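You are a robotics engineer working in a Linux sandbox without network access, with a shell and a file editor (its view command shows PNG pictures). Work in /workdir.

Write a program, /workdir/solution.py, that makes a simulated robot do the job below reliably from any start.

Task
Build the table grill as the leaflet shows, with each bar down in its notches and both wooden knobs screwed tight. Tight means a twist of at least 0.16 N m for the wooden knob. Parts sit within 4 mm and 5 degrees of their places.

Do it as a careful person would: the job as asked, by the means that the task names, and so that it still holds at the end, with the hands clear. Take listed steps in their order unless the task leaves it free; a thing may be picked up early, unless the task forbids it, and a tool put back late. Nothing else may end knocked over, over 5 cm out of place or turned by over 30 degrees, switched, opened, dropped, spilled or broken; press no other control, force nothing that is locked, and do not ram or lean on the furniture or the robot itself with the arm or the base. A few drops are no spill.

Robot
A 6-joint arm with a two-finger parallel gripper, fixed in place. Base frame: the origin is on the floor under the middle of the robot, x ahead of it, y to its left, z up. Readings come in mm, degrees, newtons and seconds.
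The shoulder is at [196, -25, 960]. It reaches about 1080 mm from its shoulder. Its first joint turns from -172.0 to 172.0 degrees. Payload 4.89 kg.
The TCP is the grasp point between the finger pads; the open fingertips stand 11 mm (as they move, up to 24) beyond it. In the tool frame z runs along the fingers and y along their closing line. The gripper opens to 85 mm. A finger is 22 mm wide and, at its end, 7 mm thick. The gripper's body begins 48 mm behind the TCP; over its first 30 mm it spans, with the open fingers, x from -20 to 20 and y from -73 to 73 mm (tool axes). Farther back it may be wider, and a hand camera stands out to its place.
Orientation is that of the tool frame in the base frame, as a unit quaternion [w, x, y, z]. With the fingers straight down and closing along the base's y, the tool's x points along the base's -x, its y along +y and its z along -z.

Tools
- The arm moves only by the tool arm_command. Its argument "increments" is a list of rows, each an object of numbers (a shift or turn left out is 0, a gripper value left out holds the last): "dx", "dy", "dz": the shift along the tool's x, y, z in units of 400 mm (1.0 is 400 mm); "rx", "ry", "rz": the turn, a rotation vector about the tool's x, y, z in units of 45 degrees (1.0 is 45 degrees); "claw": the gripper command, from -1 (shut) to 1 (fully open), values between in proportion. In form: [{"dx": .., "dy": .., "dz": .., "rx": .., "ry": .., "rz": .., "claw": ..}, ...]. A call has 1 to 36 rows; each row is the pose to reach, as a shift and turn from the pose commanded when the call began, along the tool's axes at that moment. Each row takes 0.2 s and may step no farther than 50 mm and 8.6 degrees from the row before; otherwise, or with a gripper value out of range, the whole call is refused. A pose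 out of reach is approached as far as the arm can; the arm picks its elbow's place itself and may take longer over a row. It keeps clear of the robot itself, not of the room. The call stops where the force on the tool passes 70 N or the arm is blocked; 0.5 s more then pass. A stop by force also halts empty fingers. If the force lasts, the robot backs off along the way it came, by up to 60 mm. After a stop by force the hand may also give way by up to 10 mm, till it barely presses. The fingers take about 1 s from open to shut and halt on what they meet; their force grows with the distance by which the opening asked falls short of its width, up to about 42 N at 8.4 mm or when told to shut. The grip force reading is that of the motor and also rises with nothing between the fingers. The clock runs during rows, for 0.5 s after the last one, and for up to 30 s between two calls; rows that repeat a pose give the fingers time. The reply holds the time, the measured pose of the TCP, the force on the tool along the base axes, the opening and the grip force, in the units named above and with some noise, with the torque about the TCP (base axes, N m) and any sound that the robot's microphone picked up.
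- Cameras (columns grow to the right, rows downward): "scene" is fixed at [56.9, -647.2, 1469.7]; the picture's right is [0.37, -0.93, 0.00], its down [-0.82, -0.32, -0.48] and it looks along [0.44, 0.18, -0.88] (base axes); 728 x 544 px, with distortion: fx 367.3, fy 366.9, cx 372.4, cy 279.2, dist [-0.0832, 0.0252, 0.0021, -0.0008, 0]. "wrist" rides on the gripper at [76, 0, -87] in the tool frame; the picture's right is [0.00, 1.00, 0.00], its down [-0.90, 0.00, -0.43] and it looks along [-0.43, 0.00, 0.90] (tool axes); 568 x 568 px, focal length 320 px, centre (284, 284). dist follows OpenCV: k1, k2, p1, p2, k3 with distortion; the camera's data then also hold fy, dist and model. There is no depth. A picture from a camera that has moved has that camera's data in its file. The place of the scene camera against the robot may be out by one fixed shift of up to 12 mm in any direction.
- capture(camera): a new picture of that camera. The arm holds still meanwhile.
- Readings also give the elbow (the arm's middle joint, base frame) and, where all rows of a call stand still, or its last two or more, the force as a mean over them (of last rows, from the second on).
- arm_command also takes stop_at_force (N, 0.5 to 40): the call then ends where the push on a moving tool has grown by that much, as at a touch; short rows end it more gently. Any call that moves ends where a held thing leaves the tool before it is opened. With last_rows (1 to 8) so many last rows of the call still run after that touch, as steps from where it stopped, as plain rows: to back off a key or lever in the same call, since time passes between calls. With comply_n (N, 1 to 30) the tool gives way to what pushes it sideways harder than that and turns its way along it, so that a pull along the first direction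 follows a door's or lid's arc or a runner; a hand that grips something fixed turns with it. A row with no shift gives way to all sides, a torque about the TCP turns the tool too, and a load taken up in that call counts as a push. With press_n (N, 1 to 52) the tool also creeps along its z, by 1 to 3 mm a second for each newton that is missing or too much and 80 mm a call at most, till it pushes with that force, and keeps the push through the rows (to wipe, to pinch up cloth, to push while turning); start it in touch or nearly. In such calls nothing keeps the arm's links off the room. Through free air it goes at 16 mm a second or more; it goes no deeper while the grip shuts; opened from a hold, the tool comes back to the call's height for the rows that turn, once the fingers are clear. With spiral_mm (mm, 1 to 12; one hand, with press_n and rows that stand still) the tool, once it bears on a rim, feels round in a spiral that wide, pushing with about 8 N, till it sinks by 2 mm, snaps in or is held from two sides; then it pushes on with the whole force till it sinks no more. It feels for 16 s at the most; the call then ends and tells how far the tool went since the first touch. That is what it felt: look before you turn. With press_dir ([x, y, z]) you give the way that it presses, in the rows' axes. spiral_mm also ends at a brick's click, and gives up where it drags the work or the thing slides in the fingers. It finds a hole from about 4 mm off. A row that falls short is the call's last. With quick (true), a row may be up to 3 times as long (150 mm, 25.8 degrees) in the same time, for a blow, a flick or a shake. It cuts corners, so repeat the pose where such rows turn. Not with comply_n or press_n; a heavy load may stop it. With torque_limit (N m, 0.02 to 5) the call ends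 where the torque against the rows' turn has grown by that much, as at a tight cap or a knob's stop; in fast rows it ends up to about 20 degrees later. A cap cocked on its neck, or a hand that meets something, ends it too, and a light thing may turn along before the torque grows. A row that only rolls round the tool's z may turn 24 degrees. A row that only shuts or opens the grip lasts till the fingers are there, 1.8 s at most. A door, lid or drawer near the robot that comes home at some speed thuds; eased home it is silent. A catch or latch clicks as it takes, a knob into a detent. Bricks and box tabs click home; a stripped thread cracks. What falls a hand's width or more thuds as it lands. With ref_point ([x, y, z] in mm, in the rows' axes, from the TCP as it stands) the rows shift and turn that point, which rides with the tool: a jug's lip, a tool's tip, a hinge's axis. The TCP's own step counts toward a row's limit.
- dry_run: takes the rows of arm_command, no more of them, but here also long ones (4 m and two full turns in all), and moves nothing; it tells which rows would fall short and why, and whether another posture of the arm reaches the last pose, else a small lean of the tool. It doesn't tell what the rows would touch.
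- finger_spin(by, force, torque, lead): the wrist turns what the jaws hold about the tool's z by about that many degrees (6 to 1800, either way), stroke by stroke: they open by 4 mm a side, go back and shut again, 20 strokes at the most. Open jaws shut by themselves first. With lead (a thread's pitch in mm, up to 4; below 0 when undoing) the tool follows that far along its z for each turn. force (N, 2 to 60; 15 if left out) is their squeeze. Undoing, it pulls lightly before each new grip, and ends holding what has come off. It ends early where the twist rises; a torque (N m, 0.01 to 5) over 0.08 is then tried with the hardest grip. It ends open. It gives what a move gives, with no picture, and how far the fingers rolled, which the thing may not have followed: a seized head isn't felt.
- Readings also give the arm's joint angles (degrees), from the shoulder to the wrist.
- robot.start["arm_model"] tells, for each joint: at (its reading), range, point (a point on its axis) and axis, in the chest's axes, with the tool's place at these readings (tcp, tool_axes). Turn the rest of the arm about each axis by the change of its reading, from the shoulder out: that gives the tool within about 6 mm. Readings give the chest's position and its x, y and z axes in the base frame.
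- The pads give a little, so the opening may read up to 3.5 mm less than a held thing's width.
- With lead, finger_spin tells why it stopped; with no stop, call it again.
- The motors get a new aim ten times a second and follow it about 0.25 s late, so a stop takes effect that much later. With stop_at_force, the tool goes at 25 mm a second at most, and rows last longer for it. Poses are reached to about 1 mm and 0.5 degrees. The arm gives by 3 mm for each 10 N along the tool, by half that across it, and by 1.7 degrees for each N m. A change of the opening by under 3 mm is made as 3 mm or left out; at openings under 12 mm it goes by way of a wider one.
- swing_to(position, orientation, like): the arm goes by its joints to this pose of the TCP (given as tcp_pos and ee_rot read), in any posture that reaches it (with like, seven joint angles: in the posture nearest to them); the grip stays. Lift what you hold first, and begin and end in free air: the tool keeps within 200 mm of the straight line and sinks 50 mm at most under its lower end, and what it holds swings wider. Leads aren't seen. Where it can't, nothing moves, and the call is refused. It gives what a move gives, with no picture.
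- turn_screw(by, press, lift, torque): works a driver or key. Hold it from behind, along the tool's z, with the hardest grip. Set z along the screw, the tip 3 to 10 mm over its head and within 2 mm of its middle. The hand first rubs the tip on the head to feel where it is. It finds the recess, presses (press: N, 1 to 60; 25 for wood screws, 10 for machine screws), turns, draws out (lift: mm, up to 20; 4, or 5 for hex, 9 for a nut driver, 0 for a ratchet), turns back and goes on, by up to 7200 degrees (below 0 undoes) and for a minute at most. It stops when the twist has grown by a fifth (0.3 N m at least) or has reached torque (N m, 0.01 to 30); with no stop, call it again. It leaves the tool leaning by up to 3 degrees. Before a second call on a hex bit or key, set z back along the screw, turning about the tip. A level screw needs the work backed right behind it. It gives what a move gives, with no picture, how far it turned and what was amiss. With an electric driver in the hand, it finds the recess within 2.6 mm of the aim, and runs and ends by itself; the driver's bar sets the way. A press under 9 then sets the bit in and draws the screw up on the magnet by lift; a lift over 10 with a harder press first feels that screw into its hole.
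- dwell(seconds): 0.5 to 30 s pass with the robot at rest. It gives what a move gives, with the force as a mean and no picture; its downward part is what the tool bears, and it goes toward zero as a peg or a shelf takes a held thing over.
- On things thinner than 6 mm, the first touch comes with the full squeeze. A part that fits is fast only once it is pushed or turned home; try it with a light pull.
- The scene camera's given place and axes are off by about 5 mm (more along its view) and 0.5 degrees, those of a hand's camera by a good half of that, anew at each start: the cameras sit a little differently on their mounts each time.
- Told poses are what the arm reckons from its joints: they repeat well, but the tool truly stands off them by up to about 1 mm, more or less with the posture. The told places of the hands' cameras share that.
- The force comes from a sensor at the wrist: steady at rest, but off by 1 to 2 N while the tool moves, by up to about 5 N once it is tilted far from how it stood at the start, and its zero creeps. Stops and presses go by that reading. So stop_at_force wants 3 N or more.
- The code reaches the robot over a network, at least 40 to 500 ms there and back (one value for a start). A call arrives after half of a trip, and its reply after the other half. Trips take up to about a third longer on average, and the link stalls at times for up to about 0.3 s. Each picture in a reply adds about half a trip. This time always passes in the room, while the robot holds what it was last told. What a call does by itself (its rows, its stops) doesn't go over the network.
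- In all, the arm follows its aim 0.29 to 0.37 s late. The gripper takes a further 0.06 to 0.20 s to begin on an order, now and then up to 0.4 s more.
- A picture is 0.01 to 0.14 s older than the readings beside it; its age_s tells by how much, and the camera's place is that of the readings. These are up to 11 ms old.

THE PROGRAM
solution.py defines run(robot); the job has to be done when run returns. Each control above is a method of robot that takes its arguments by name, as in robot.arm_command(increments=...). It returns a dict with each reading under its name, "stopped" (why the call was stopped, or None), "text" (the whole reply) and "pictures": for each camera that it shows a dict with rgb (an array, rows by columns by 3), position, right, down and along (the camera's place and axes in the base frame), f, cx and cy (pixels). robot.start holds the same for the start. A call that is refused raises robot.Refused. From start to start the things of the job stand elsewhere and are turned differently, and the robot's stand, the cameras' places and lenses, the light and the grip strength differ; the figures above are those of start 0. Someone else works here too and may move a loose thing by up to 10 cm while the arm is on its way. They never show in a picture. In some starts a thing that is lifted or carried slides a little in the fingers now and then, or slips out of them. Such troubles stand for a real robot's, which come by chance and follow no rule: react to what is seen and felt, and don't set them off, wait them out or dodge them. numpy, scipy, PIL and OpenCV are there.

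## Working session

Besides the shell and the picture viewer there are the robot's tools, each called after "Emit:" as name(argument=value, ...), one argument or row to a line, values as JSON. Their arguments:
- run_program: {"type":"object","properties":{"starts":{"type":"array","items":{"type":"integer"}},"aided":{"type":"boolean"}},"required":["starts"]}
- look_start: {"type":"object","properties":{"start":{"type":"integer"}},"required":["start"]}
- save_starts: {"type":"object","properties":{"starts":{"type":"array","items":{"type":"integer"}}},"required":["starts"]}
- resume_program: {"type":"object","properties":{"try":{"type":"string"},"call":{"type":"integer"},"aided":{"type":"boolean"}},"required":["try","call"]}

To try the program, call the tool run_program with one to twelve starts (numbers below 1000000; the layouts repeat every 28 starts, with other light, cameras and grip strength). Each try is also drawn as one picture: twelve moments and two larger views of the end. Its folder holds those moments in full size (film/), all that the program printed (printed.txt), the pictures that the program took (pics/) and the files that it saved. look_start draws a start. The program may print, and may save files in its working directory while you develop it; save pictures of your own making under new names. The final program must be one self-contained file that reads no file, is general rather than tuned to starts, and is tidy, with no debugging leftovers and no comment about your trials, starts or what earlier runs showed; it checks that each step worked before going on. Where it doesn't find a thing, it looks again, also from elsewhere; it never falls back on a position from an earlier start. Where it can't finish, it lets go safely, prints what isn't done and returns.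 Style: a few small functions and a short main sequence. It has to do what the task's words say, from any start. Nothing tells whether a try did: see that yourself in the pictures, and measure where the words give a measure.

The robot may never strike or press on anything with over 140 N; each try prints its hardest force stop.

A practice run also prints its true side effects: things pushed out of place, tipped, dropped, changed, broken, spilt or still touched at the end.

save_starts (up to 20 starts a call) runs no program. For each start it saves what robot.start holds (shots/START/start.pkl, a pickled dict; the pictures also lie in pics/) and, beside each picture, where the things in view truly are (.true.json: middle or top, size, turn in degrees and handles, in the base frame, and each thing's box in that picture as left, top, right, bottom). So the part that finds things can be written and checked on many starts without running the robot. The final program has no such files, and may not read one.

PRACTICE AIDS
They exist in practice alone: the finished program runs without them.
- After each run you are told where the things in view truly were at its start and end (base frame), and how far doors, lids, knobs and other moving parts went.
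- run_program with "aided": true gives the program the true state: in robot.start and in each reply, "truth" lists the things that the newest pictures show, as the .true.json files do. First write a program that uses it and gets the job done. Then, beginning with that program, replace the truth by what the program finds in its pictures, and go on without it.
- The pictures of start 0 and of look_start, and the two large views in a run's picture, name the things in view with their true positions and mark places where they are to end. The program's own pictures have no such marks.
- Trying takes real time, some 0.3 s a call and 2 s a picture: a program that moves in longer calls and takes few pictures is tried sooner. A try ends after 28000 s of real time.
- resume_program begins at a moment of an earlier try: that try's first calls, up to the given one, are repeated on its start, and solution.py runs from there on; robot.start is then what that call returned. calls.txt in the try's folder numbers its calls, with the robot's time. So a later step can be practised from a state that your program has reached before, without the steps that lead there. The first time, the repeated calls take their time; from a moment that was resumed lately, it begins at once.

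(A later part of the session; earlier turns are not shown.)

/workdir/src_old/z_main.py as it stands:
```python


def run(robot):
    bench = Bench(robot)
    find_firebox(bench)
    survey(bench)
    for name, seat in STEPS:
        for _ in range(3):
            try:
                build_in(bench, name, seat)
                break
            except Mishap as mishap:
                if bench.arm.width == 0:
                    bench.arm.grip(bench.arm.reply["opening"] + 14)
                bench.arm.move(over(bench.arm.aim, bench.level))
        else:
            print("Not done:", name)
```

```bash
cd /workdir && cat src/d_vision.py src/e_plan.py
```

```text
# ---------------------------------------------------------------- vision

CELL = 3
TINTS = {"firebox": (0.6, -0.17), "knob": (0.2, 0.25)}
GREY = (-0.17, -0.23)
LEVELS = {"firebox": 70, "knob": 25, "ash pan": 10, "coal grate": 3, "drip cup": 22, "gutter": 14, "comb": 30, "bar": 19}


def camera_pose(picture):
    T = np.eye(4)
    T[:3] = np.transpose([picture[key] for key in ("right", "down", "along", "position")])
    return screw(unscrew(T))


class View:
    """A wrist picture: where it was taken from, its log colours and its edges, the hand blanked out."""

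    def __init__(self, picture, camera, mount, width):
        self.told = camera_pose(picture)
        self.tcp, self.pose, self.f = self.told @ inv(camera), self.told @ mount, picture["f"]
        self.centre = np.array([picture["cx"], picture["cy"]]) - 0.5
        self.rgb = picture["rgb"].astype(np.float32)
        self.logs = cv2.GaussianBlur(np.log(self.rgb + 25), (0, 0), 0.6)
        free = np.pad(np.ones(np.subtract(self.rgb.shape[:2], 2), np.uint8), 1)
        for solid in hand(round(width)).solids[:7]:
            cv2.fillConvexPoly(free, cv2.convexHull(self.pixels(apply(self.tcp, solid)).astype(np.int32)), 0)
        self.free = cv2.erode(free, np.ones((9, 9))).astype(np.float32)
        gy, gx = np.gradient(self.logs, axis=(0, 1))
        tensor = np.dstack([(gx * gx - gy * gy).sum(2), (2 * gx * gy).sum(2)])
        self.edges = tensor * (self.free / ((gx * gx + gy * gy).sum(2) + 0.04 ** 2))[..., None]

    def pixels(self, points):
        seen = apply(inv(self.pose), points)
        return seen[..., :2] / np.maximum(seen[..., 2:], 5) * self.f + self.centre

    def outline(self, shape, T, others):
        """The shape's edge points that this view shows, each with a second point along its edge:
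        the farther off, the rarer and so the more telling that direction is."""
        eye = self.pose[:3, 3]
        shown = shape.outline(apply(inv(T), eye))
        pairs = np.stack([shape.points[shown], (shape.points + shape.along * shape.rarity[:, None])[shown]])
        pairs = pairs[:, sample(self.free, self.pixels(apply(T, pairs[:1])))[0] > 0.99]
        for other, pose in others:
            pairs = pairs[:, ~other.hides(apply(inv(pose) @ T, pairs[0]), apply(inv(pose), eye))]
        return pairs


def sample(image, pixels, kind=cv2.INTER_LINEAR):
    if not pixels.size:
        return np.zeros(pixels.shape[:-1] + image.shape[2:])
    pixels = pixels.astype(np.float32)
    return cv2.remap(image, pixels[..., 0], pixels[..., 1], kind)


def support(poses, outlines, blur):
    """For each pose, how well the outlines lie on picture edges of their direction: 1 at best."""
    total, weight = np.zeros(len(poses)), 1e-9
    for view, pairs in outlines:
        pairs = pairs[:, ::len(poses) * pairs.shape[1] // 150000 + 1]
        u = view.pixels(pairs[:, None] @ poses[:, :3, :3].transpose(0, 2, 1) + poses[:, None, :3, 3])
        width = blur * view.f / norm(poses[0, :3, 3] - view.pose[:3, 3])
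        edges = sample(cv2.GaussianBlur(view.edges, (0, 0), width + 0.4), u[0])
        turn = 2 * np.arctan2(u[1, ..., 1] - u[0, ..., 1], u[1, ..., 0] - u[0, ..., 0])
        length = norm(u[1, 0] - u[0, 0], axis=1)
        total -= (edges[..., 0] * np.cos(turn) + edges[..., 1] * np.sin(turn)) @ length
        weight += length.sum()
    return total / weight


def pulls(view, points, width):
    """The nearest picture edge across each outline point: its offset, its weight and the way it pulls."""
    u = view.pixels(points)
    along = (u[1] - u[0]) / (norm(u[1] - u[0], axis=1)[:, None] + 1e-9)
    normal = along[:, ::-1] * (-1, 1)
    steps = np.arange(-2 * width - 2, 2 * width + 2.1, 0.5)
    probe = u[0][:, None] + steps[:, None] * normal[:, None]
    profile = sum(sample(view.logs, probe + k * along[:, None], cv2.INTER_CUBIC) for k in (-1.5, 0, 1.5)) / 3
    slope = norm(profile[:, 2:] - profile[:, :-2], axis=2)
    a, b, c = slope[:, :-2], slope[:, 1:-1], slope[:, 2:]
    offset = steps[2:-2] + 0.25 * (a - c) / np.minimum(a - 2 * b + c, -1e-6)
    weight = np.where((b >= a) & (b > c), b ** 2 / (b ** 2 + 0.07 ** 2) * np.exp(-0.5 * (offset / width) ** 2), 0)
    best = np.arange(len(weight)), weight.argmax(1)
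    seen = apply(inv(view.pose), points[0])
    way = np.c_[normal, -(normal * seen[:, :2]).sum(1) / seen[:, 2]] * view.f / seen[:, 2:]
    return offset[best], weight[best], way @ view.pose[:3, :3].T


def levers(points, way, axes):
    """How the pulls change as the points shift along and turn about the given axes."""
    way = way @ axes[:3, :3]
    return np.c_[way, np.radians(np.cross(apply(inv(axes), points), way))]


def snap(T, outlines, leeway, axes, widths=(2, 1.5, 1, 1, 0.8, 0.8)):
    """T, moved within the leeway (along and about axes) until the outlines lie on the edges."""
    v, prior = np.zeros(6), 8 / (np.square(leeway) + 1e-9)
    for width in widths:
        A, b, moved = np.diag(prior), -prior * v, axes @ screw(v)
        for view, pairs in outlines:
            points = apply(moved @ inv(axes) @ T, pairs)
            offset, weight, way = pulls(view, points, width)
            J = levers(points[0], way, moved)
            A, b = A + J.T @ (J * weight[:, None]), b + J.T @ (weight * offset)
        v = unscrew(screw(v) @ screw(1.4 * np.linalg.solve(A, b)))
    return axes @ screw(v) @ inv(axes) @ T


def outlines_of(shape, T, views, others=()):
    found = [(view, view.outline(shape, T, others)) for view in views]
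    return [(view, pairs) for view, pairs in found if pairs.shape[1] > 10]


def fit(shape, T, views, leeway, axes=None, others=()):
    """The pose near T that the views support best, and that support."""
    axes = frame(apply(T, shape.middle)) if axes is None else axes
    outlines, leeway = outlines_of(shape, T, views, others), np.array(leeway, float)
    if not outlines:
        return T, 0
    tries, count = np.zeros((1, 6)), 1500
    for share in (1, 0.3, 0.1):
        tries = np.r_[tries, tries[np.arange(count) % len(tries)] + RANDOM.uniform(-share, share, (count, 6)) * leeway]
        poses = np.tile(np.eye(4), (len(tries), 1, 1))
        poses[:, :3, :3], poses[:, :3, 3] = Rotation.from_rotvec(tries[:, 3:], degrees=True).as_matrix(), tries[:, :3]
        poses = axes @ poses @ inv(axes) @ T
        order = np.argsort(-support(poses, outlines, share * leeway[:3].max() / 10))
        tries, count = tries[order[:12]], 400
    results = []
    for pose in (T, poses[order[0]]):
        outlines = outlines_of(shape, pose, views, others)
        pose = snap(pose, outlines, leeway, axes)
        results.append((pose, support(pose[None], outlines, 0)[0]))
    return max(results, key=lambda result: result[1])


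def calibrate(shape, T, views):
    """Fits the shape's pose and the camera's true seat on the hand together: the support, the pose and the seat."""
    mount = np.eye(4)
    for width in (6, 5, 4, 3, 3, 2, 2, 1.5, 1.5, 1, 1, 1, 0.8, 0.8):
        A, b = np.diag([1, 1, 1, 1e9, 1e9, 1, 1, 1, 1, 50, 50, 50.0]), np.zeros(12)
        for view in views:
            view.pose = view.told @ mount
        outlines = outlines_of(shape, T, views)
        for view, pairs in outlines:
            points = apply(T, pairs)
            offset, weight, way = pulls(view, points, width)
            J = np.c_[levers(points[0], way, T), -levers(points[0], way, view.pose)]
            A, b = A + J.T @ (J * weight[:, None]), b + J.T @ (weight * offset)
        step = 1.4 * np.linalg.solve(A, b)
        T, mount = T @ screw(step[:6]), mount @ screw(step[6:])
    return support(T[None], outlines, 0)[0], T, mount


def plan_view(views, images, grid):
    """The mean of one image for each view at a grid of points."""
    total, count = 0, 1e-3
    for view, image in zip(views, images):
        u = view.pixels(grid)
        total, count = total + sample(image * view.free, u), count + sample(view.free, u)
    return total / count


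def likeness(name, views):
    """For each view, how much each pixel has the named thing's colour rather than the table's."""
    logs = [np.log(cv2.GaussianBlur(view.rgb, (0, 0), 0.8) + 6) for view in views]
    colours = [np.dstack([-np.diff(log), log.mean(2)]) for log in logs]
    lit = np.vstack([colour[view.free > 0][::50] for view, colour in zip(views, colours)])
    table = np.median(lit[(lit[:, 0] > 0.08) & (lit[:, 1] > lit[:, 0])], axis=0)
    result = []
    for colour in (colour - table for colour in colours):
        tint = np.float32(TINTS.get(name, GREY))
        share = colour[..., :2] @ tint / (tint @ tint)
        aside = norm(colour[..., :2] - share[..., None] * tint, axis=2) / norm(tint)
        like = np.clip(2 * share - 0.4 - 2 * np.maximum(aside - 0.35 * share, 0), 0, 1)
        dark = np.clip(-2 * colour[..., 2] - 0.8, 0, 1)
        result.append(dark if name == "comb" else like)
    return result


def sightings(name, rest, views, centre, reach):
    """Rough poses, best first, at which the thing's footprint has its colour and the rim around it has not."""
    solids = [apply(rest, solid) for solid in SHAPES[name].solids[:3 if name == "firebox" else None]]
    x, y = np.meshgrid(*(centre[k] + np.arange(-reach, reach, CELL) for k in (0, 1)))
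    plan = plan_view(views, likeness(name, views), np.dstack([x, y, np.full(x.shape, apply(rest, (0, 0, LEVELS[name]))[2])]))
    band = 8 if name == "firebox" else 3
    half = int(norm(np.vstack(solids)[:, :2], axis=1).max() / CELL) + 2 * band + 4
    yaws, scores = np.arange(0, 360 if name == "knob" else 180, 4 if half > 30 else 20), []
    for yaw in yaws:
        foot = np.zeros((2 * half + 1,) * 2, np.uint8)
        for solid in solids:
            corners = (apply(frame(yaw=yaw), solid)[:, :2] / CELL + half) * 16
            cv2.fillConvexPoly(foot, cv2.convexHull(corners.astype(np.int32)), 1, shift=4)
        foot = cv2.dilate(foot, np.ones((3, 3)), iterations=3 * (name == "comb"))
        rim = cv2.dilate(foot, np.ones((3, 3)), iterations=band) - foot
        scores.append(cv2.filter2D(plan, -1, foot / foot.sum() - rim / rim.sum()))
    best, turn = np.max(scores, 0), np.argmax(scores, 0)
    peaks = sorted(zip(*np.nonzero((best == cv2.dilate(best, np.ones((9, 9)))) & (best > 0.1))), key=lambda at: -best[at])
    return [(frame((x[at], y[at], 0), yaws[turn[at]]) @ rest, best[at]) for at in peaks]

# ---------------------------------------------------------------- grasps

LIFT = 38
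LEANS = (0, 10, -10, 20, -20, -30, 30, -38, 38, -42, 42, -45, -48, -52, -56)
SLOPE = np.degrees(np.arctan2(74.4 - 69, 100))
STEPS = [
    *(("knob", frame((x, 0, 66))) for x in (-157.8, 157.8)),
    ("ash pan", frame((0, 0, 32))),
    ("coal grate", frame((0, 0, 53))),
    ("drip cup", frame((0, -97.2, 28))),
    ("gutter", frame((0, -97, 68))),
    ("comb", frame((0, -50, 59))),
    ("comb", frame((0, 50, 64.4))),
    *(("bar", frame((x, 0, 92), roll=SLOPE)) for x in (-95, -57, -19, 19, 57, 95)),
]


class Grasp:
    """A hand pose in a part's frame (or in base), given by the fingertips, with the jaws open by play beyond width."""

    def __init__(self, tip, width, play, yaw=0, tilt=0, cost=0, base=frame()):
        self.pose = base @ tool(tip, yaw, tilt) @ frame((0, 0, -fingertip(width)))
        self.width, self.opening, self.cost = width, width + play, cost


def dip(tilt):
    """How far the corner of a leaning fingertip hangs below its middle."""
    return 11 * abs(np.sin(np.radians(tilt)))


def round_grasps(height, width, tilts):
    """Grasps across an upright cylinder, which also serve when it lies on its side."""
    return [Grasp(apply(frame((0, 0, height), pitch=-tilt), (0, 0, -8)), width, play, 0, tilt, 20 - play)
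            for tilt in tilts for play in (18, 10)]


def handle_grasps(height, thickness, length):
    return [Grasp((0, 0, height + dip(tilt)), width, 15, yaw, tilt, cost)
            for width, yaw, cost in ((thickness, 90, 0), (length, 0, 10)) for tilt in LEANS]


GRASPS = {
    "firebox": [Grasp((0, 68.5, 68), 3, 11)],
    "knob": [*round_grasps(31, 32, (0, -60, -52, -70, 60, 52, 70, 90, -90, 110, -110, 125)), *round_grasps(6, 22, (90, -90, 115, -115))],
    "ash pan": handle_grasps(4.5, 12, 46),
    "coal grate": handle_grasps(6.5, 14.4, 39),
    "drip cup": [*(Grasp((0, 0, 16 + abs(tilt) / 6), 36, 14, 0, tilt) for tilt in LEANS[:6]), *round_grasps(20, 36, (45, -45, 60, -60, 90, -90))],
    "gutter": [Grasp((x, 0, max(z, 5 + dip(tilt))), 22, play, 0, tilt, abs(x) / 2) for x in (0, 25, -25, -50, -70)
               for z, play in ((5, 8), (12.5, 7)) for tilt in LEANS[:8]],
    "comb": [Grasp((x, 0, z), 4, 10, 0, tilt, abs(x) / 2 + z - 28) for z in (28, 41) for x in (0, 38, -38) for tilt in LEANS[:5]],
    # Only the fingertips fit between two bars. A bar that has rolled over is taken by a flank and the far rim.
    "bar": [*(Grasp((0, y, 18.3 + abs(tilt) / 8), 24.4, 6, 90, tilt, abs(y) / 2) for y in (0, 20, -20) for tilt in LEANS[:6]),
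            *(Grasp((9.8, 0, 1.2 + dip(tilt)), 22, 6.5, yaw, tilt, 20, frame((0, 0, 6), pitch=-roll))
              for roll in (41, 49) for yaw in (90, -90) for tilt in (0, 10, -10))],
}


def turns(name):
    """The turns about its upright axis that leave a part looking the same."""
    return [frame(yaw=yaw) for yaw in range(0, 360, 15 if name in ("knob", "drip cup") else 180)]


def clearance(T, width, obstacles, level):
    """The least gap between the hand or the wrist at T and the obstacle points or the table."""
    q = joints(T, 7)
    if q is None:
        return -99
    elbow, end, wrist, _ = links(q)
    bones = np.r_[np.linspace(elbow[:3, 3], end[:3, 3], 9)[4:], apply(wrist, [(0, 0, 25), (0, 0, -30)]),
                  apply(end, [(0, -10, 0), (0, 60, 0), (-25, SIDE, 0), (40, SIDE, 0)])]
    near = apply(inv(T), obstacles)
    near = near[norm(near - (0, 0, -60), axis=1) < 150]
    low = bones[bones[:, 2] < obstacles[:, 2].max() + 70]
    gaps = [hand(round(width)).distance(near), apply(T, hand(round(width)).points)[:, 2] - level,
            bones[:, 2] - level - 55, cdist(low, obstacles[::5]).ravel() - 55]
    return np.concatenate(gaps).min()


def over(T, level):
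    """The pose at carrying height above T."""
    return drawn_in(raised(T, max(level + 195 - T[2, 3], 0)))


def backed(T, distance):
    """The hand pose T, drawn upward in the plane of the pads."""
    up = np.array([0, 0, 1]) - T[2, 1] * T[:3, 1]
    return frame(distance * up / norm(up)) @ T


def approach_cost(T, width, lift, obstacles, level):
    """How awkward it is to come down to the hand pose T from lift above it; infinite if that can't be done."""
    if T[2, 2] > -0.3 or joints(T) is None or joints(raised(T, lift)) is None or joints(over(T, level), 3) is None:
        return np.inf
    gap = np.inf
    for P in (T, backed(T, LIFT / 2), *line(raised(T, lift), over(T, level), 60), raised(T, lift)):
        if (gap := min(gap, clearance(P, width, obstacles, level))) < 0.4:
            return np.inf
    lean, slant = np.degrees([np.arccos(-T[2, 2] * 0.99999), abs(np.arcsin(T[2, 1]))])
    return lean + 3 * slant + 3 * max(10 - gap, 0) + abs(joints(T)[5]) / 20


def ways(name, poses, obstacles, level, grasps=None, lift=LIFT):
    """For each grasp that works on a part at one of the poses: the least cost of coming there, and that hand pose."""
    found = {}
    for g in GRASPS[name] if grasps is None else grasps:
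        options = [pose @ turn @ g.pose for pose in poses for turn in turns(name)]
        costs = [approach_cost(T, g.opening, lift, obstacles, level) for T in options]
        if min(costs) < np.inf:
            found[g] = min(costs), options[np.argmin(costs)]
    return found


def best_way(here, there):
    """The least awkward grasp that works at both ends, and the hand poses there, or None."""
    g = min((g for g in here if g in there), key=lambda g: g.cost + here[g][0] + there[g][0], default=None)
    return g and (g, here[g][1], there[g][1])


def lift_of(seat):
    """How far above its seat a part hangs clear of the firebox and of what is on it."""
    return max(118 - seat[2, 3], LIFT)


def ways_to_seat(name, box, seat, obstacles, level):
    """A knob is first stood on its stud. A comb or the gutter may go in a little aslant, and then rights itself."""
    pivot, seat = frame(0.6 * SHAPES[name].middle), raised(seat, 8 * (name == "knob"))
    slants = (0, 3, -3, 6, -6) if name in ("comb", "gutter") else (0,)
    return ways(name, [box @ seat @ pivot @ frame(roll=slant) @ inv(pivot) for slant in slants], obstacles, level, lift=lift_of(seat))
```

```bash
cd /workdir && cat src/f_bench.py
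```

```text
# ---------------------------------------------------------------- finding things

TABLE = 750
COUNTS = {"ash pan": 1, "coal grate": 1, "gutter": 1, "bar": 6, "comb": 2, "knob": 2, "drip cup": 1}
HOLDERS = {"bar": "rack", "comb": "stand"}
RESTS = {"knob": [frame((22.5, 0, 16), pitch=-90), frame()], "comb": [frame((0, 0, 6))], "bar": [frame((0, 0, 30))]}
FALLEN = {"bar": [frame((-9.3, 0, 0), pitch=41) @ frame((0, 0, -6))], "drip cup": [frame((15.5, 0, 18), pitch=-90)]}
PROOF = {"bar": 0.5, "comb": 0.42, "knob": 0.42}


class Mishap(Exception):
    """A step went wrong and is worth another try."""


class Thing:
    """Something on the table. It has a seat while it is built into the firebox, and a grip while it is held."""

    def __init__(self, name, pose):
        self.name, self.shape, self.pose = name, SHAPES[name], pose
        self.seat = self.grasp = self.grip = self.source = None
        self.views, self.checked = [], False


class Bench:
    """The robot and what it knows of the table."""

    def __init__(self, robot):
        self.robot, self.arm = robot, Arm(robot)
        self.camera = inv(self.arm.pose) @ camera_pose(robot.start["pictures"]["wrist"])
        self.mount, self.level = np.eye(4), TABLE
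        self.box, self.things, self.held, self.ground = None, [], None, np.zeros((0, 2))

    def add(self, name, pose):
        self.things.append(Thing(name, pose))
        return self.things[-1]

    def loose(self, name):
        return [thing for thing in self.things if thing.name == name and thing.seat is None]

    def seated(self, seat):
        return next((thing for thing in self.things if thing.seat is seat), None)

    def others(self, *things):
        """The shapes and poses of all but the given things."""
        for thing in self.things:
            if thing.seat is not None:
                thing.pose = self.box.pose @ thing.seat
            elif thing is self.held:
                thing.pose = self.arm.pose @ thing.grip
        return [(thing.shape, thing.pose) for thing in self.things if thing not in things]

    def hiding(self, thing):
        """The shapes and poses of the things that may hide parts of this one."""
        return [(shape, T) for shape, T in self.others(thing) if shape is not SHAPES["rack"] and norm((T - thing.pose)[:2, 3]) < 300]

    def obstacles(self, *things):
        return np.vstack([apply(T, shape.skin) for shape, T in self.others(self.held, *things)])

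    def fit(self, thing, views, leeway, axes=None):
        hiding = self.hiding(thing)
        return fit(thing.shape, thing.pose, views, leeway, axes, hiding)

    def holding(self):
        return self.arm.reply["opening"] > self.held.grasp.width / 2

    def rise(self):
        if not self.arm.move(over(self.arm.aim, self.level)):
            raise Mishap("the arm was stopped as it rose")

    def travel(self, goal, width=None):
        """Goes to a pose at carrying height, on the robot's side of the leaflet and above all parts."""
        start, goal = self.arm.aim, drawn_in(goal)
        carried = hand(85).points if self.held is None else np.r_[hand(85).points, apply(self.held.grip, self.held.shape.points)]
        limit = 780 if len(line(start, goal, 50, 10)) > 3 else np.inf
        for height in range(0, 200, 20):
            A, B = (drawn_in(raised(outward(T, min(limit - radius(T), 0)), height)) for T in (start, goal))
            way = swing(A, B)
            if min(apply(T, carried)[:, 2].min() for T in way) > self.level + 125:
                break
        if not self.arm.follow([*line(start, A), *way, *line(B, goal)], width):
            raise Mishap("the arm was stopped on its way")

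    def look(self, goal=None):
        if goal is not None:
            self.travel(goal, None if self.held else 85)
        picture = self.robot.capture(camera="wrist")["pictures"]["wrist"]
        return View(picture, self.camera, self.mount, self.arm.reply["opening"])

    def look_at(self, T, turn=0, distance=300):
        """A picture with T in its middle, taken from the robot's side or, with a turn, from round the corner."""
        spot = (*T[:2, 3], self.level + 25)
        tilt = np.clip((radius(T) - 880) / 6, 0, 25) * (turn == 0)
        return self.look(tool(spot, bearing(T) + turn, tilt) @ frame(-apply(self.camera, (0, 0, distance))))


def overlaps(shape, T, others):
    """Whether, seen from above, the shape at T shares much of its ground with one of the others, holders aside."""
    ground = apply(T, shape.points[::3]) * (1, 1, 0)
    return any(other.hides(apply(inv(pose), ground), apply(inv(pose), (*T[:2, 3], 1e5)), 4).mean() > 0.3 for other, pose in others
               if norm(pose[:2, 3] - T[:2, 3]) < 250 and other not in (SHAPES["rack"], SHAPES["stand"]))


def find(bench, name, views, centre, reach, known, count=1, fallen=False):
    """The poses of up to count things of this name that the views show apart from the known ones, surest first."""
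    shape, found = SHAPES[name], []
    leeway = {"firebox": (20, 20, 0, 0, 0, 6), "knob": (10, 10, 0, 0, 0, 25), "drip cup": (10, 10, 0, 0, 0, 25), "comb": (20, 20, 0, 0, 0, 4)}
    for rest in RESTS.get(name, [frame()]) + FALLEN.get(name, []) * fallen:
        rough = (s for s in sightings(name, raised(rest, bench.level), views, centre, reach) if not overlaps(shape, s[0], known))
        for (T, colour), turn in product(islice(rough, count + 6), (0, 180) if name == "firebox" or fallen else (0,)):
            T, edges = fit(shape, T @ inv(rest) @ frame(yaw=turn) @ rest, views, leeway.get(name, (12, 12, 0, 0, 0, 4)))
            found += [(edges + colour / 2, T)] if edges > PROOF.get(name, 0.55) else []
    poses = []
    for _, T in sorted(found, key=lambda entry: -entry[0]):
        poses += [] if overlaps(shape, T, [*known, *((shape, P) for P in poses)]) else [T]
    return poses[:count]


def find_firebox(bench):
    """Finds the firebox, and from all round it the table's height and the camera's true seat."""
    shape, rest = SHAPES["firebox"], frame((0, 0, bench.level))
    for turn in (0, -30, 30):
        ahead = frame((*SHOULDER[:2], bench.level), turn)
        views = [bench.look(ahead @ tool((560, 0, 380), 0, 20))]
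        T, colour = next(iter(sightings("firebox", rest, views, apply(ahead, (800, 0, 0)), 600)), (None, 0))
        if colour > 0.4:
            views += [bench.look(frame(T[:3, 3], bearing(T)) @ tool(*pose)) for pose in (
                ((-20, -30, 270), 90, 0), ((-130, 0, 210), 0, 22), ((-20, 30, 270), -90, 0), ((-90, 110, 230), -120, -25))]
            T = sightings("firebox", rest, views, T[:3, 3], 300)[0][0]
            rough = [fit(shape, T @ frame(yaw=yaw), views, (25, 25, 0, 0, 0, 8))[0] for yaw in (0, 180)]
            edges, T, mount = max((calibrate(shape, T, views) for T in rough), key=lambda result: result[0])
            if edges > 0.55:
                bench.box, bench.mount, bench.level = bench.add("firebox", T), mount, T[2, 3]
                return
    raise Mishap("the firebox wasn't found")


def find_leaflet(bench, views):
    """Notes the leaflet if it stands behind the firebox, where it could be in the hand's way."""
    behind = frame(bench.box.pose[:3, 3], bearing(bench.box.pose))
    guesses = [behind @ frame((x, y, 0), yaw) for x, y, yaw in product((130, 190, 250), range(-180, 181, 60), (-15, 10))]
    T, edges = max((fit(SHAPES["leaflet"], T, views, (35, 35, 0, 0, 0, 14), T) for T in guesses), key=lambda result: result[1])
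    if edges > 0.55:
        bench.add("leaflet", T)


def missing(bench):
    counts = {name: count - sum(thing.name == name for thing in bench.things) for name, count in COUNTS.items()}
    return {name: count for name, count in counts.items() if count}


def survey(bench, side):
    """Sweeps the camera over the table and notes the missing parts, the parts' holders and the leaflet."""
    middle = frame((*SHOULDER[:2], bench.level), bearing(bench.box.pose))
    views = [bench.look(middle @ tool((480, 0, 330), 0, 15))]
    for step, out in ((-44, 780), (-34, 640), (-24, 800), (-12, 640), (0, 800), (12, 660), (22, 800), (33, 800)):
        spot = middle @ frame(yaw=step - 9 + 9 * side) @ frame((out, 0, 380), pitch=(640 - out) / 14)
        views.append(bench.look(spot @ tool((0, 0, 0), 90 * side)))
    if not bench.loose("leaflet"):
        find_leaflet(bench, views)
    begun = any(thing.checked for thing in bench.things)
    for name, count in missing(bench).items():
        for T in find(bench, name, views, bench.box.pose[:3, 3], 800, bench.others(), count, begun):
            bench.ground = np.r_[bench.ground, apply(T, bench.add(name, T).shape.points)[:, :2]]
    for name, holder in HOLDERS.items():
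        if (poses := [thing.pose for thing in bench.loose(name)]) and not begun:
            bench.things = [thing for thing in bench.things if thing.name != holder]
            bench.add(holder, frame((*np.mean(poses, 0)[:2, 3], bench.level), unscrew(poses[0])[5]))


def tumbled(bench, thing, views):
    """The likeliest pose of a part that has tipped over or shifted about where it was, and its support."""
    shape, long = thing.shape, np.argmax(np.ptp(thing.shape.points, axis=0))
    axes, hiding = thing.pose @ frame(shape.middle), bench.hiding(thing)
    leeway = np.r_[8, 8, 8, np.where(np.arange(3) == long, 10, 4)]
    guesses = [axes @ screw(np.r_[0, 0, 0, np.eye(3)[long] * roll]) @ inv(axes) @ thing.pose for roll in range(-60, 61, 20)]
    results = [fit(shape, raised(T, height), views, leeway, raised(axes, height), hiding) for T in guesses for height in (0, 8)]
    return max(results, key=lambda result: result[1])


def sight(bench, thing):
    """Looks at a loose part from nearby, and all round for it if it isn't as it was. Tells whether it was seen."""
    thing.views, proof = [bench.look_at(thing.pose)], PROOF.get(thing.name, 0.55)
    T, edges = bench.fit(thing, thing.views, (6, 6, 0, 0, 0, 12 if thing.name in ("knob", "drip cup") else 4))
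    if edges < proof or thing.source is not None:
        thing.views += [bench.look_at(thing.pose, turn) for turn in (-80, 80)]
        poses = find(bench, thing.name, thing.views, thing.pose[:3, 3], 330, bench.others(thing), fallen=True)
        results = [fit(thing.shape, T, thing.views, (2, 2, 1, 1, 1, 2), others=bench.hiding(thing)) for T in poses]
        T, edges = max([*results, tumbled(bench, thing, thing.views)], key=lambda result: result[1])
    if edges > proof:
        thing.pose, thing.source = T, None
    return edges > proof


def sighted(bench, name):
    """Yields the loose parts of this name as they are seen, nearest first. Where they aren't, the table is searched anew."""
    for side in (1, -1, None):
        lost = []
        for thing in sorted(bench.loose(name), key=lambda thing: norm((thing.pose - bench.box.pose)[:2, 3])):
            if sight(bench, thing):
                yield thing
            else:
                lost.append(thing)
        if side and (lost or name in missing(bench)):
            bench.things = [thing for thing in bench.things if thing not in lost]
            survey(bench, side)
        else:
            return


def see_firebox(bench, views):
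    """Updates the firebox's pose from the views. If it has been moved, it is sought anew."""
    box = bench.box
    T, edges = bench.fit(box, views, (4, 4, 0.3, 0, 0, 1.5))
    if edges < 0.45:
        bench.rise()
        views = [bench.look_at(box.pose, turn, 380) for turn in (-80, 0, 80)]
        box.pose = next(iter(find(bench, "firebox", views, box.pose[:3, 3], 400, [])), box.pose)
        raise Mishap("the firebox isn't where it was")
    box.pose = T
```

```bash
cd /workdir && cat src/g_hands.py src/z_main.py
```

```text
# ---------------------------------------------------------------- handling

TWIST = 0.25


def hover(bench, g, T):
    """Brings the open hand to just above T, and returns the view from there."""
    bench.travel(over(backed(T, LIFT), bench.level), g.opening)
    bench.arm.move(backed(T, LIFT))
    return bench.look()


def seize(bench, name, g, T):
    """Comes down to the hand pose T by feel and shuts the jaws."""
    arm = bench.arm
    if not arm.feel(backed(T, LIFT - 5), backed(T, 5), T) and arm.pose[2, 3] > T[2, 3] + 2:
        raise Mishap(f"the hand met something above the {name}")
    if abs(arm.grip(0) + 1 - g.width) > 3.5:
        raise Mishap(f"the jaws missed the {name}")


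def take(bench, thing, g, T):
    """Picks up a loose part, with the hand pose T put right by a last look."""
    arm, views, leeway = bench.arm, [hover(bench, g, T)], (4, 4, 0.5, 0, 0, 8 if thing.name == "knob" else 2)
    thing.source = thing.pose
    if bench.fit(thing, views, leeway)[1] < 0.35:
        raise Mishap(f"the {thing.name} has moved")
    pose = bench.fit(thing, views + thing.views, leeway)[0]
    seize(bench, thing.name, g, pose @ inv(thing.pose) @ T)
    bench.held, thing.grasp, thing.grip, thing.source = thing, g, inv(g.pose), pose
    if not arm.follow([*line(arm.aim, raised(arm.aim, LIFT), 10), *line(raised(arm.aim, LIFT), over(arm.aim, bench.level))]):
        raise Mishap(f"the {thing.name} didn't come up")


def take_hold(bench, name, g, T):
    """Shuts the jaws on the firebox or on a part of it, with the hand pose T put right by a last look."""
    before = bench.box.pose
    see_firebox(bench, [hover(bench, g, T)])
    seize(bench, name, g, bench.box.pose @ inv(before) @ T)


def see_grip(bench, view):
    """Notes if the held part has plainly slid in the jaws."""
    thing = bench.held
    axes = view.tcp @ frame((0, 0, fingertip(thing.grasp.width) - 8))
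    (_, kept), (T, slid) = (fit(thing.shape, view.tcp @ thing.grip, [view], (mm, 0.5, mm, 0.5, mm, 0.5), axes) for mm in (0.5, 7))
    if slid > kept + 0.12:
        thing.grip = inv(view.tcp) @ T


def let_go(bench, width):
    arm = bench.arm
    arm.grip(width)
    bench.held = None
    arm.follow(line(arm.aim, backed(arm.aim, LIFT), 10))


def put(bench, seat):
    """Lowers the held part into its seat by sight and feel, and lets go once it is all the way down."""
    arm, thing, lift = bench.arm, bench.held, lift_of(seat)
    T = bench.box.pose @ seat @ inv(thing.grip)
    bench.travel(over(T, bench.level))
    for _ in range(3):
        if not arm.move(raised(T, lift)) or not bench.holding():
            break
        view = bench.look()
        see_grip(bench, view)
        see_firebox(bench, [view])
        T = bench.box.pose @ seat @ inv(thing.grip)
        arm.feel(raised(T, lift - 4), raised(T, 14), raised(T, -5), force=4)
        if arm.pose[2, 3] > T[2, 3] + 3 and thing.name != "bar" and bench.holding():
            arm.follow([arm.aim] * 2, press_n=6, spiral_mm=4, press_dir=(-arm.aim[2, :3]).tolist())
            arm.note(arm.reply, 1)
        if arm.pose[2, 3] < T[2, 3] + (8 if thing.name == "bar" else 3) and bench.holding():
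            return let_go(bench, thing.grasp.opening)
        arm.move(raised(arm.aim, 12))
    if not bench.holding():
        thing.source = bench.box.pose @ seat
    raise Mishap(f"the {thing.name} didn't go into its seat")


def set_down(bench, place):
    """Lowers the held part at that place till it stands on something, and lets go."""
    arm, thing = bench.arm, bench.held
    T = place @ inv(thing.grip)
    bench.travel(over(T, bench.level))
    arm.move(raised(T, LIFT))
    arm.feel(raised(T, 10), raised(T, -6))
    thing.pose = place
    let_go(bench, thing.grasp.opening)


def free_hand(bench):
    """Empties and lifts the hand. A part that it still holds goes back to where it was taken from."""
    thing = bench.held
    if thing and not bench.holding():
        thing.pose = bench.arm.pose @ thing.grip
        thing.pose[2, 3], bench.held = thing.source[2, 3], None
        if norm((thing.pose - thing.source)[:2, 3]) < 30:
            thing.pose = thing.source
    elif thing:
        bench.rise()
        set_down(bench, thing.source)
    elif bench.arm.width == 0:
        let_go(bench, bench.arm.reply["opening"] + 7)
    bench.rise()


def free_places(bench, thing):
    """Poses on the known part of the table, well in reach, where the thing would lie clear of all else."""
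    rim, taken = ConvexHull(bench.ground).equations, bench.obstacles(thing)[::3, :2]
    rest = raised(RESTS.get(thing.name, [frame()])[0], bench.level)
    places = []
    for step, out, yaw in product(range(-45, 46, 3), range(560, 861, 30), range(0, 360, 45)):
        T = frame((*SHOULDER[:2], 0), bearing(bench.box.pose) + step) @ frame((out, 0, 0), yaw) @ rest
        points = apply(T, thing.shape.points[::15])[:, :2]
        beyond = (points @ rim[:, :2].T + rim[:, 2]).max()
        if beyond < 0.3 * np.ptp(points, axis=0).min() and (room := cdist(points, taken).min()) > 15:
            places.append((norm(T[:2, 3] - thing.pose[:2, 3]) / 10 - min(room, 70) + 2 * max(beyond, 0), T))
    return [T for _, T in sorted(places, key=lambda place: place[0])]


def detour(bench, thing, goals):
    """A way to lay the part where a grasp that also works at its seat can take it. The jaws may come askew and turn it."""
    name, obstacles = thing.name, bench.obstacles(thing)
    places = free_places(bench, thing)[:40] if goals and name not in HOLDERS else []
    for skew in (0, 10, 20, 30):
        starts = ways(name, [thing.pose @ frame(yaw=yaw) for yaw in {skew, -skew}], obstacles, bench.level)
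        for place in places:
            way = best_way(starts, ways(name, [place], obstacles, bench.level, starts))
            if way and ways(name, [place], obstacles, bench.level, goals):
                return way


def bring(bench, name, seat):
    """Takes the next part of this name to its seat, or, if no one grasp does for that, part of the way."""
    for thing in sighted(bench, name):
        obstacles = bench.obstacles(thing)
        goals = ways_to_seat(name, bench.box.pose, seat, obstacles, bench.level)
        direct = best_way(ways(name, [thing.pose], obstacles, bench.level, goals), goals)
        if way := direct or detour(bench, thing, goals):
            g, start, goal = way
            take(bench, thing, g, start)
            if not direct:
                return set_down(bench, goal @ inv(g.pose))
            put(bench, inv(bench.box.pose) @ goal @ inv(g.pose))
            thing.seat, thing.views = seat, [bench.look()]
            return
    raise Mishap(f"no {name} could be found and grasped")


def tighten(bench, knob):
    """Screws down a knob that stands on its stud, and proves the twist."""
    arm = bench.arm
    holds = ways("knob", [bench.box.pose @ raised(knob.seat, 8)], bench.obstacles(knob), bench.level, GRASPS["knob"][:2])
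    if not holds:
        raise Mishap("the knob is out of reach")
    g, T, _ = best_way(holds, holds)
    take_hold(bench, "knob", g, T)
    for _ in range(5):
        arm.note(bench.robot.finger_spin(by=1080, force=20, lead=1.25, torque=TWIST), 1)
        if "torque asked for" in arm.reply["text"]:
            break
    arm.grip(0)
    free = arm.follow([arm.aim @ frame(yaw=k) for k in range(2, 40, 2)], torque_limit=TWIST)
    let_go(bench, g.opening)
    if free:
        knob.seat = None
        raise Mishap("the knob turns without getting tight")
    knob.views = [bench.look()]


def in_reach(box):
    """Whether the hand can work upright at both studs, and nearly so at the combs and the gutter."""
    spots = [((-158, 0, 150), 0), ((158, 0, 150), 0), ((0, -97, 150), 5), ((0, 50, 170), 5)]
    return all(joints(tool(apply(box, spot), bearing(box), lean)) is not None for spot, lean in spots)


def nearer_place(bench):
    """The closest pose for the firebox that has all seats in reach and leaves room round the loose things, or None."""
    box, best, result = bench.box, np.inf, None
    others = np.vstack([apply(thing.pose, thing.shape.points[::2])[:, :2] for thing in bench.things
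                        if thing is not box and thing.seat is None and thing.name != "stand"])
    for yaw, way in product(range(-24, 25, 4), range(-45, 46, 15)):
        shifts = (frame(apply(frame(yaw=bearing(box.pose) + way), (-length, 0, 0))) for length in range(0, 200, 3))
        T = next((T for shift in shifts if in_reach(outward(T := shift @ box.pose @ frame(yaw=yaw), 6))), None)
        if T is not None:
            gaps = [cdist(apply(P, box.shape.points[::4])[:, :2], others).min() for P in line(box.pose, T, 20)]
            cost = norm(T[:3, 3] - box.pose[:3, 3]) + abs(yaw) / 2 - min(gaps[-1], 35)
            if min(gaps) > 8 and cost < best:
                best, result = cost, T
    return result


def draw_firebox(bench):
    """If seats are out of reach, slides the firebox nearer by its wall, where the table is free for that."""
    box, arm, g = bench.box, bench.arm, GRASPS["firebox"][0]
    if in_reach(outward(box.pose, 1)) or (goal := nearer_place(bench)) is None:
        return
    options = [box.pose @ frame(yaw=yaw) @ g.pose @ frame(yaw=flip) for yaw in (0, 180) for flip in (0, 180)]
    T = min(options, key=lambda T: radius(T) + approach_cost(T, g.opening, LIFT, bench.obstacles(), bench.level))
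    take_hold(bench, "firebox", g, T)
    grip = inv(arm.aim) @ box.pose
    arm.follow(line(arm.aim, goal @ inv(grip), 4, 1.5), stop_at_force=25)
    box.pose = frame((*(arm.aim @ grip)[:2, 3], bench.level), unscrew(arm.aim @ grip)[5])
    let_go(bench, g.opening)
    bench.rise()
    box.pose, _ = bench.fit(box, [bench.look_at(box.pose)], (15, 15, 0, 0, 0, 8))


def inspect(bench, thing):
    """Checks that the part and those like it are in their seats. One that isn't counts as loose again."""
    bench.rise()
    views = [*thing.views, bench.look_at(bench.box.pose)]
    see_firebox(bench, views)
    for part in [part for part in bench.things if part.name == thing.name and part.seat is not None]:
        (_, there), (T, best) = (bench.fit(part, views, [leeway] * 6) for leeway in (0.7, 4.5))
        part.checked = there > max(0.35, best - 0.07)
        if not part.checked and part.name != "knob":
            part.seat, part.source, part.pose = None, T, T if best > 0.5 else part.pose
    if not thing.checked:
        raise Mishap(f"the {thing.name} isn't in its seat")


def build_in(bench, name, seat):
    free_hand(bench)
    if name == "knob":
        draw_firebox(bench)
    if not bench.seated(seat):
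        bring(bench, name, seat)
    if thing := bench.seated(seat):
        if name == "knob":
            bench.rise()
            tighten(bench, thing)
        inspect(bench, thing)


# ---------------------------------------------------------------- the job

def get_bearings(bench):
    find_firebox(bench)
    for side in (1, -1):
        if missing(bench):
            survey(bench, side)


def attempt(action, bench, *details):
    try:
        action(bench, *details)
        return True
    except (Mishap, bench.robot.Refused) as trouble:
        print("Setback:", trouble)
        return False


def undone(bench):
    return [i for i, (_, seat) in enumerate(STEPS) if not (bench.seated(seat) and bench.seated(seat).checked)]


def run(robot):
    bench, tries = Bench(robot), [0] * len(STEPS)
    if attempt(get_bearings, bench) or attempt(get_bearings, bench):
        while (steps := undone(bench)) and tries[steps[0]] < 6:
            tries[steps[0]] += 1
            attempt(build_in, bench, *STEPS[steps[0]])
    attempt(free_hand, bench) or attempt(free_hand, bench)
    left = [STEPS[i][0] for i in undone(bench)]
    print("Not built in: " + ", ".join(left) if left else "The grill is built.")
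```

```bash
cd /workdir && ls runs | tail -30 && cat dev/log.py dev/ds.py dev/br.sh dev/resume.py dev/h1.py dev/ov.py dev/sub.py
```

```text
016_start20
016_start22
016_start26
016_start4
016_start5
016_start6
017_start10
017_start18
018_start10
019_start10
019_start18
020_start10
020_start18
021_start10
022_start10
023_start10
024_start0
024_start1
024_start12
024_start16
024_start22
024_start5
024_start6
024_start7
025_start0
025_start1
025_start12
025_start14
025_start16
025_start26

# ---- dev logging
from types import SimpleNamespace
import time as _time, pickle as _pickle, json as _json
np.set_printoptions(precision=1,suppress=True,linewidth=200)
_f=open('log.txt','w',buffering=1); _S=SimpleNamespace(n=0,t=0,truth=[],depth=0,bench=None,pic=0,w=85,states={},fits=[])
_NAMES={'grill firebox':'firebox','wooden knob':'knob','fat gutter':'gutter','notched comb':'comb','grill bar':'bar'}
def _log(*a): print(f'{_S.n:3d} {_S.t:4.0f}',*a,file=_f)
_g=open('brief.txt','w',buffering=1)
def _b(x): _g.write(x+' '); _g.flush()
def _v(v): return ','.join('%.0f'%x for x in np.round(v)+0.)
def _nm(sh): return next((k for k,v in SHAPES.items() if v is sh),'?')
def _mid(name,T): return apply(T,(0,0,11.5) if name=='bar' else SHAPES[name].middle)
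def _truth(name,T):
    c=_mid(name,T); L=[t for t in _S.truth if _NAMES.get(t['name'],t['name'])==name]
    return min(L,key=lambda t:norm(c-t['centre'])) if L else None
def _true(name,T):
    t=_truth(name,T); return f"true{np.array(t['centre'])-_mid(name,T)} tilt{t['tilt']}" if t else ''
class _R:
    def __init__(s,r): s.r=r; s.start=r.start; s.Refused=r.Refused
    def __getattr__(s,k):
        fn=getattr(s.r,k)
        def call(**a):
            r=fn(**a); _S.n+=1; _S.t=r.get('time',_S.t)
            if k=='capture':
                _S.truth=r.get('truth',[]); B=_S.bench
                if B: _S.states[_S.n]=dict(width=B.arm.reply['opening'],box=None if B.box is None else B.box.pose,things=[(t.name,t.pose.copy(),t.seat,t.grip if t is B.held else None) for t in B.things],mount=B.mount,camera=B.camera,level=B.level,truth=_S.truth,at=r['pictures']['wrist']['position']); _pickle.dump(_S.states,open('states.pkl','wb'))
            else:
                extra={x:v for x,v in a.items() if x not in('increments','press_dir','force','lead')}
                odd=[l for l in r['text'].split('\n') if any(w in l for w in('sound','reach','heard'))]
                if extra or r['stopped'] or odd or (k=='arm_command' and len(a['increments'])==2 and abs(r['opening']-_S.w)>1): _log('   ',k[:6],*(f'{x[:6]}={v}' for x,v in extra.items()),np.array(r['tcp_pos']),'F',np.array(r['wrist_force']),'Mz',r['moment'][2],'w',r['opening'],(r['stopped'] or '')[11:40],*[o[:200] for o in odd],*[x[-22:] for x in r['text'].split('\n') if 'first touch' in x])
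                if 'spiral_mm' in a: _b('SP'+''.join(x.split(':')[1].replace(' ','') for x in r['text'].split('\n') if 'first touch' in x))
                if 'torque_limit' in a: _b(f"Mz{r['moment'][2]}")
                if odd: _b(f'[{_S.n} '+odd[0][:60]+']')
                if r['stopped'] and (not extra or 'left the' in r['stopped']): _b(f'[{_S.n} '+r['stopped'][8:45]+' '+_v(r['tcp_pos'])+']')
            _S.w=r.get('opening',_S.w)
            return r
        return call
_fit=fit
def fit(shape,T,views,leeway,axes=None,others=()):
    P,e=_fit(shape,T,views,leeway,axes,others)
    if not _S.depth:
        A=frame(apply(T,shape.middle)) if axes is None else axes; d=unscrew(inv(A)@P@inv(T)@A)
        _log('  fit',_nm(shape),len(views),leeway[0],f'{e:.2f}',d,'hand' if axes is not None else '',_true(_nm(shape),P)); _S.fits.append((e,d))
    return P,e
def _wrap(name,quiet=False,show=None,before=None):
    fn=globals()[name]
    def w(*a,**k):
        if before: before(*a)
        if not show: _log(name,*[x if isinstance(x,str) else getattr(x,'name','') for x in a[1:]])
        _S.depth+=quiet; t=_time.process_time()
        try: r=fn(*a,**k)
        except Mishap as m:
            if not getattr(m,'told',0): m.told=1; _b(f'!!{_S.n} {m}'); _log('!! MISHAP',name,m)
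            raise
        finally: _S.depth-=quiet
        if show and not _S.depth: _log(name,show(r,*a),f'cpu{_time.process_time()-t:.0f}')
        return r
    globals()[name]=w
_lean=lambda T:'%.0f'%np.degrees(np.arccos(-T[2,2]*.99999))
_tag=lambda x:(lambda *a:_b(x))
_wrap('find',True,lambda r,b,n,*a:n+' '+' '.join(_true(n,T) for T in r))
_wrap('find_firebox',True,lambda r,b:_true('firebox',b.box.pose)+f' level {b.level:.1f}')
_wrap('tumbled',True,lambda r,b,t,v:_b(f'TUM{r[1]*100:.0f}') or f'{r[1]:.2f} '+_true(t.name,r[0])+' mine %.0f'%np.degrees(np.arccos(r[0][2,2]*.9999)))
_wrap('sight',False,lambda r,b,t:(r or _b('unseen'),f'{t.name} {r} '+_true(t.name,t.pose))[1])
_wrap('survey',True,lambda r,b,*a:(missing(b) and _b(str(missing(b))) or '')+' '.join(t.name[:4]+str(t.pose[:2,3].round().astype(int)) for t in b.things),_tag('SURVEY'))
_wrap('detour',False,lambda r,b,t,g:f'{t.name} goals {len(g)} found {bool(r)}',_tag('DETOUR'))
_wrap('take',before=lambda b,t,g,T:_log(f'  grasp {GRASPS[t.name].index(g)} w{g.width} lean {_lean(T)} slant {np.degrees(np.arcsin(T[2,1])):.0f} q6 {joints(T,180)[5]:.0f}'))
_wrap('build_in',before=lambda b,n,s:_b(f'\n{_S.n} {n.split()[-1]}:'))
_wrap('set_down',before=_tag('SETDOWN'))
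for _n in ('put','tighten','inspect'): _wrap(_n)
_th=take_hold
def take_hold(b,n,g,T):
    if n=='firebox': _b('DRAG')
    return _th(b,n,g,T)
_in=inspect
def inspect(b,t):
    _S.fits=[]
    try: _in(b,t)
    finally:
        F=_S.fits
        if F and F[0][0]<.55: _b(f'B{F[0][0]*100:.0f}')
        for (a,_),(c,d) in zip(F[1::2],F[2::2]):
            if a<.48 or c>a+.04: _b(f'V{a*100:.0f}/{c*100:.0f}({_v(d)})')
_sg=see_grip
def see_grip(bench,view):
    th=bench.held; N=view.tcp@inv(th.grasp.pose); t=_truth(th.name,N)
    if t:
        d=(np.array(t['centre'])-_mid(th.name,N))@view.tcp[:3,:3]; dt=t['tilt']-np.degrees(np.arccos(N[2,2]*.99999)); _log('  in hand true',d,round(dt))
        if norm(d)>3 or abs(dt)>2: _b(f'T({_v(d)};{dt:.0f})')
    g0=th.grip; _S.fits=[]; _sg(bench,view); (a,_),(c,d)=_S.fits[0],_S.fits[-1]
    if th.grip is not g0 or c>a+.07: _b(('SLID' if th.grip is not g0 else 'H')+f'{a*100:.0f}/{c*100:.0f}({_v(d)})')
_lg=let_go
def let_go(bench,w):
    if bench.held:
        z=(inv(bench.box.pose)@bench.arm.pose@bench.held.grip)[2,3]; _log('  let go at z',round(z,1)); _b(f'z{z:.1f}')
    return _lg(bench,w)
_init=Bench.__init__
def _i(s,r): _init(s,r); _S.bench=s
Bench.__init__=_i
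_run=run
def run(robot):
    try: _run(_R(robot))
    finally: _b(f'\nEND {_S.n} t{_S.t:.0f} cpu{_time.process_time():.0f}\n'); _log('END cpu',round(_time.process_time()))
from lib import *
import pickle,re,functools
np.set_printoptions(precision=1,suppress=True,linewidth=200)
NAMES={'grill firebox':'firebox','wooden knob':'knob','fat gutter':'gutter','notched comb':'comb','grill bar':'bar'}
@functools.lru_cache(None)
def runinfo(run):
    S=pickle.load(open(f'runs/{run}/states.pkl','rb'))
    fs=sorted(glob.glob(f'runs/{run}/pics/*wrist.json'),key=lambda f:int(f.split('/')[-1].split('_')[0]))
    P=[np.array(json.load(open(f))['position']) for f in fs]; out={}; i=0
    for k in S:
        j=next((j for j in range(i,len(fs)) if norm(P[j]-S[k]['at'])<1e-3),None)
        if j is not None: out[k]=fs[j]; i=j+1
    return S,out,[l.split() for l in open(f'runs/{run}/log.txt')]
def view(run,k):
    S,F,_=runinfo(run); s=S[k]; v=View(vis.load(F[k][:-5]),s['camera'],s['mount'],s['width']); v.name=F[k]; return v
def bench_at(run,k):
    s=runinfo(run)[0][k]; b=Bench.__new__(Bench); b.things=[]; b.held=None; b.level=s['level']; b.camera=s['camera']; b.mount=s['mount']; b.ground=np.zeros((0,2))
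    for n,T,seat,grip in s['things']:
        t=b.add(n,T); t.seat=seat
    b.box=b.things[0]
    S=runinfo(run)[0]; s0=next(S[j] for j in S if len(S[j]['things'])>8)
    b.ground=np.vstack([apply(T,SHAPES[n].points)[:,:2] for n,T,_,_ in s0['things'] if n not in('firebox','leaflet','rack','stand')])
    return b
def centre(name,T): return apply(T,(0,0,11.5) if name=='bar' else SHAPES[name].middle)
def true_of(s,name,T):
    c=centre(name,T); L=[t for t in s['truth'] if NAMES.get(t['name'],t['name'])==name]
    return min(L,key=lambda t:norm(c-t['centre'])) if L else None
def err(s,name,T):
    t=true_of(s,name,T); return np.array(t['centre'])-centre(name,T) if t else np.full(3,np.nan)
RUNS=[f'024_start{s}' for s in (0,1,5,6,7,12,16,22)]+['020_start10','020_start18']
for d in runs/$1_start*; do echo "== $d"; grep -vE '^[0-9]+ [a-z]+: (SP\[[^]]*\] )?(z[0-9.]+ )?(Mz-0\.[23][0-9]? )?$' $d/brief.txt | grep -v '^ *$' | cut -c1-${2:-230}; done
# usage: resume.py run capture_call step  -> solution.py that restores the bench from that state and goes on at STEPS[step]
import sys,pickle,subprocess,numpy as np
run,call,step=sys.argv[1],int(sys.argv[2]),int(sys.argv[3])
s=pickle.load(open(f'runs/{run}/states.pkl','rb'))[call]
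subprocess.run(['sh','dev/mk.sh'])
L=lambda a:'None' if a is None else 'np.array(%r)'%np.round(a,9).tolist()
code=f'''
_run2=run
def run(robot):
    robot.start['pictures']=dict(wrist=dict(right=(1,0,0),down=(0,1,0),along=(0,0,1),position=(0,0,0))); _run2(robot)
def find_firebox(bench):
    global survey
    bench.mount,bench.camera,bench.level={L(s['mount'])},{L(s['camera'])},{s['level']}
    for n,T,seat in [{','.join('(%r,%s,%s)'%(n,L(T),L(seat)) for n,T,seat,_ in s['things'])}]:
        t=bench.add(n,T); t.seat=seat
        if seat is not None: t.seat=min((S for m,S in STEPS if m==n),key=lambda S:norm(S-seat)); t.done=True
        if n not in('firebox','leaflet'): bench.ground=np.r_[bench.ground,apply(T,SHAPES[n].points)[:,:2]]
    bench.box=bench.things[0]; del STEPS[:{step}]
    old=survey
    def survey(*a):
        global survey
        survey=old
'''
open('solution.py','a').write(code)
from ov import *
ims=[]
for a in sys.argv[2:]:
    run,call=a.split(':'); v,s,n=load(run,int(call))
    nm,_,_,grip=next(t for t in s['things'] if t[3] is not None)
    ims.append(overlay(v,[(SHAPES[nm],v.tcp@grip)],1.3,crop=False)[:680,200:540])
cv2.imwrite('dev/t.png',vis.stack(ims,int(sys.argv[1])))
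# usage: ov.py scale cols run:call[:names][:full] ...   overlays the state known after that capture
from lib import *
import pickle
def load(run,call):
    run=run if '/' in run else 'runs/'+run
    S=pickle.load(open(run+'/states.pkl','rb')); s=S[call]
    f=min(glob.glob(run+'/pics/*wrist.json'),key=lambda f:(round(norm(np.array(json.load(open(f))['position'])-s['at']),3),abs(int(f.split('/')[-1].split('_')[0])-call*1.3)))
    v=View(vis.load(f[:-5]),s['camera'],s['mount'],s['width']); v.name=f
    nxt=S[min([k for k in S if k>call],default=call)]
    return v,s,nxt
if __name__=='__main__':
    ims=[]
    for a in sys.argv[3:]:
        run,call,*rest=a.split(':'); v,s,nxt=load(run,int(call)); names=rest[0].split(',') if rest else []
        items=[]
        for i,(n,T,seat,grip) in enumerate(s['things']):
            if n.split()[-1] not in names: continue
            if i<len(nxt['things']) and nxt['things'][i][0]==n:
                if grip is not None and nxt['things'][i][3] is not None: grip=nxt['things'][i][3]
                if grip is None and seat is None and nxt['things'][i][2] is None and nxt['things'][i][3] is None: T=nxt['things'][i][1]
            items.append((SHAPES[n],v.tcp@grip if grip is not None else nxt['box']@seat if seat is not None else T))
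        im=overlay(v,items,float(sys.argv[1]),crop=len(rest)==1 and bool(items)); cv2.putText(im,f'{run[9:]}:{call}',(4,16),0,.5,(0,255,255),1); ims.append(im)
    cv2.imwrite('dev/t.png',vis.stack(ims,int(sys.argv[2])))
def sub(f,a,b):
    f='/workdir/src/'+f if '/' not in f else f
    s=open(f).read(); assert a in s,(f,a); open(f,'w').write(s.replace(a,b,1))
def cut(f,a,b,new):
    f='/workdir/src/'+f if '/' not in f else f
    s=open(f).read(); i=s.index(a); j=s.index(b,i) if b else len(s); open(f,'w').write(s[:i]+new+s[j:])
```

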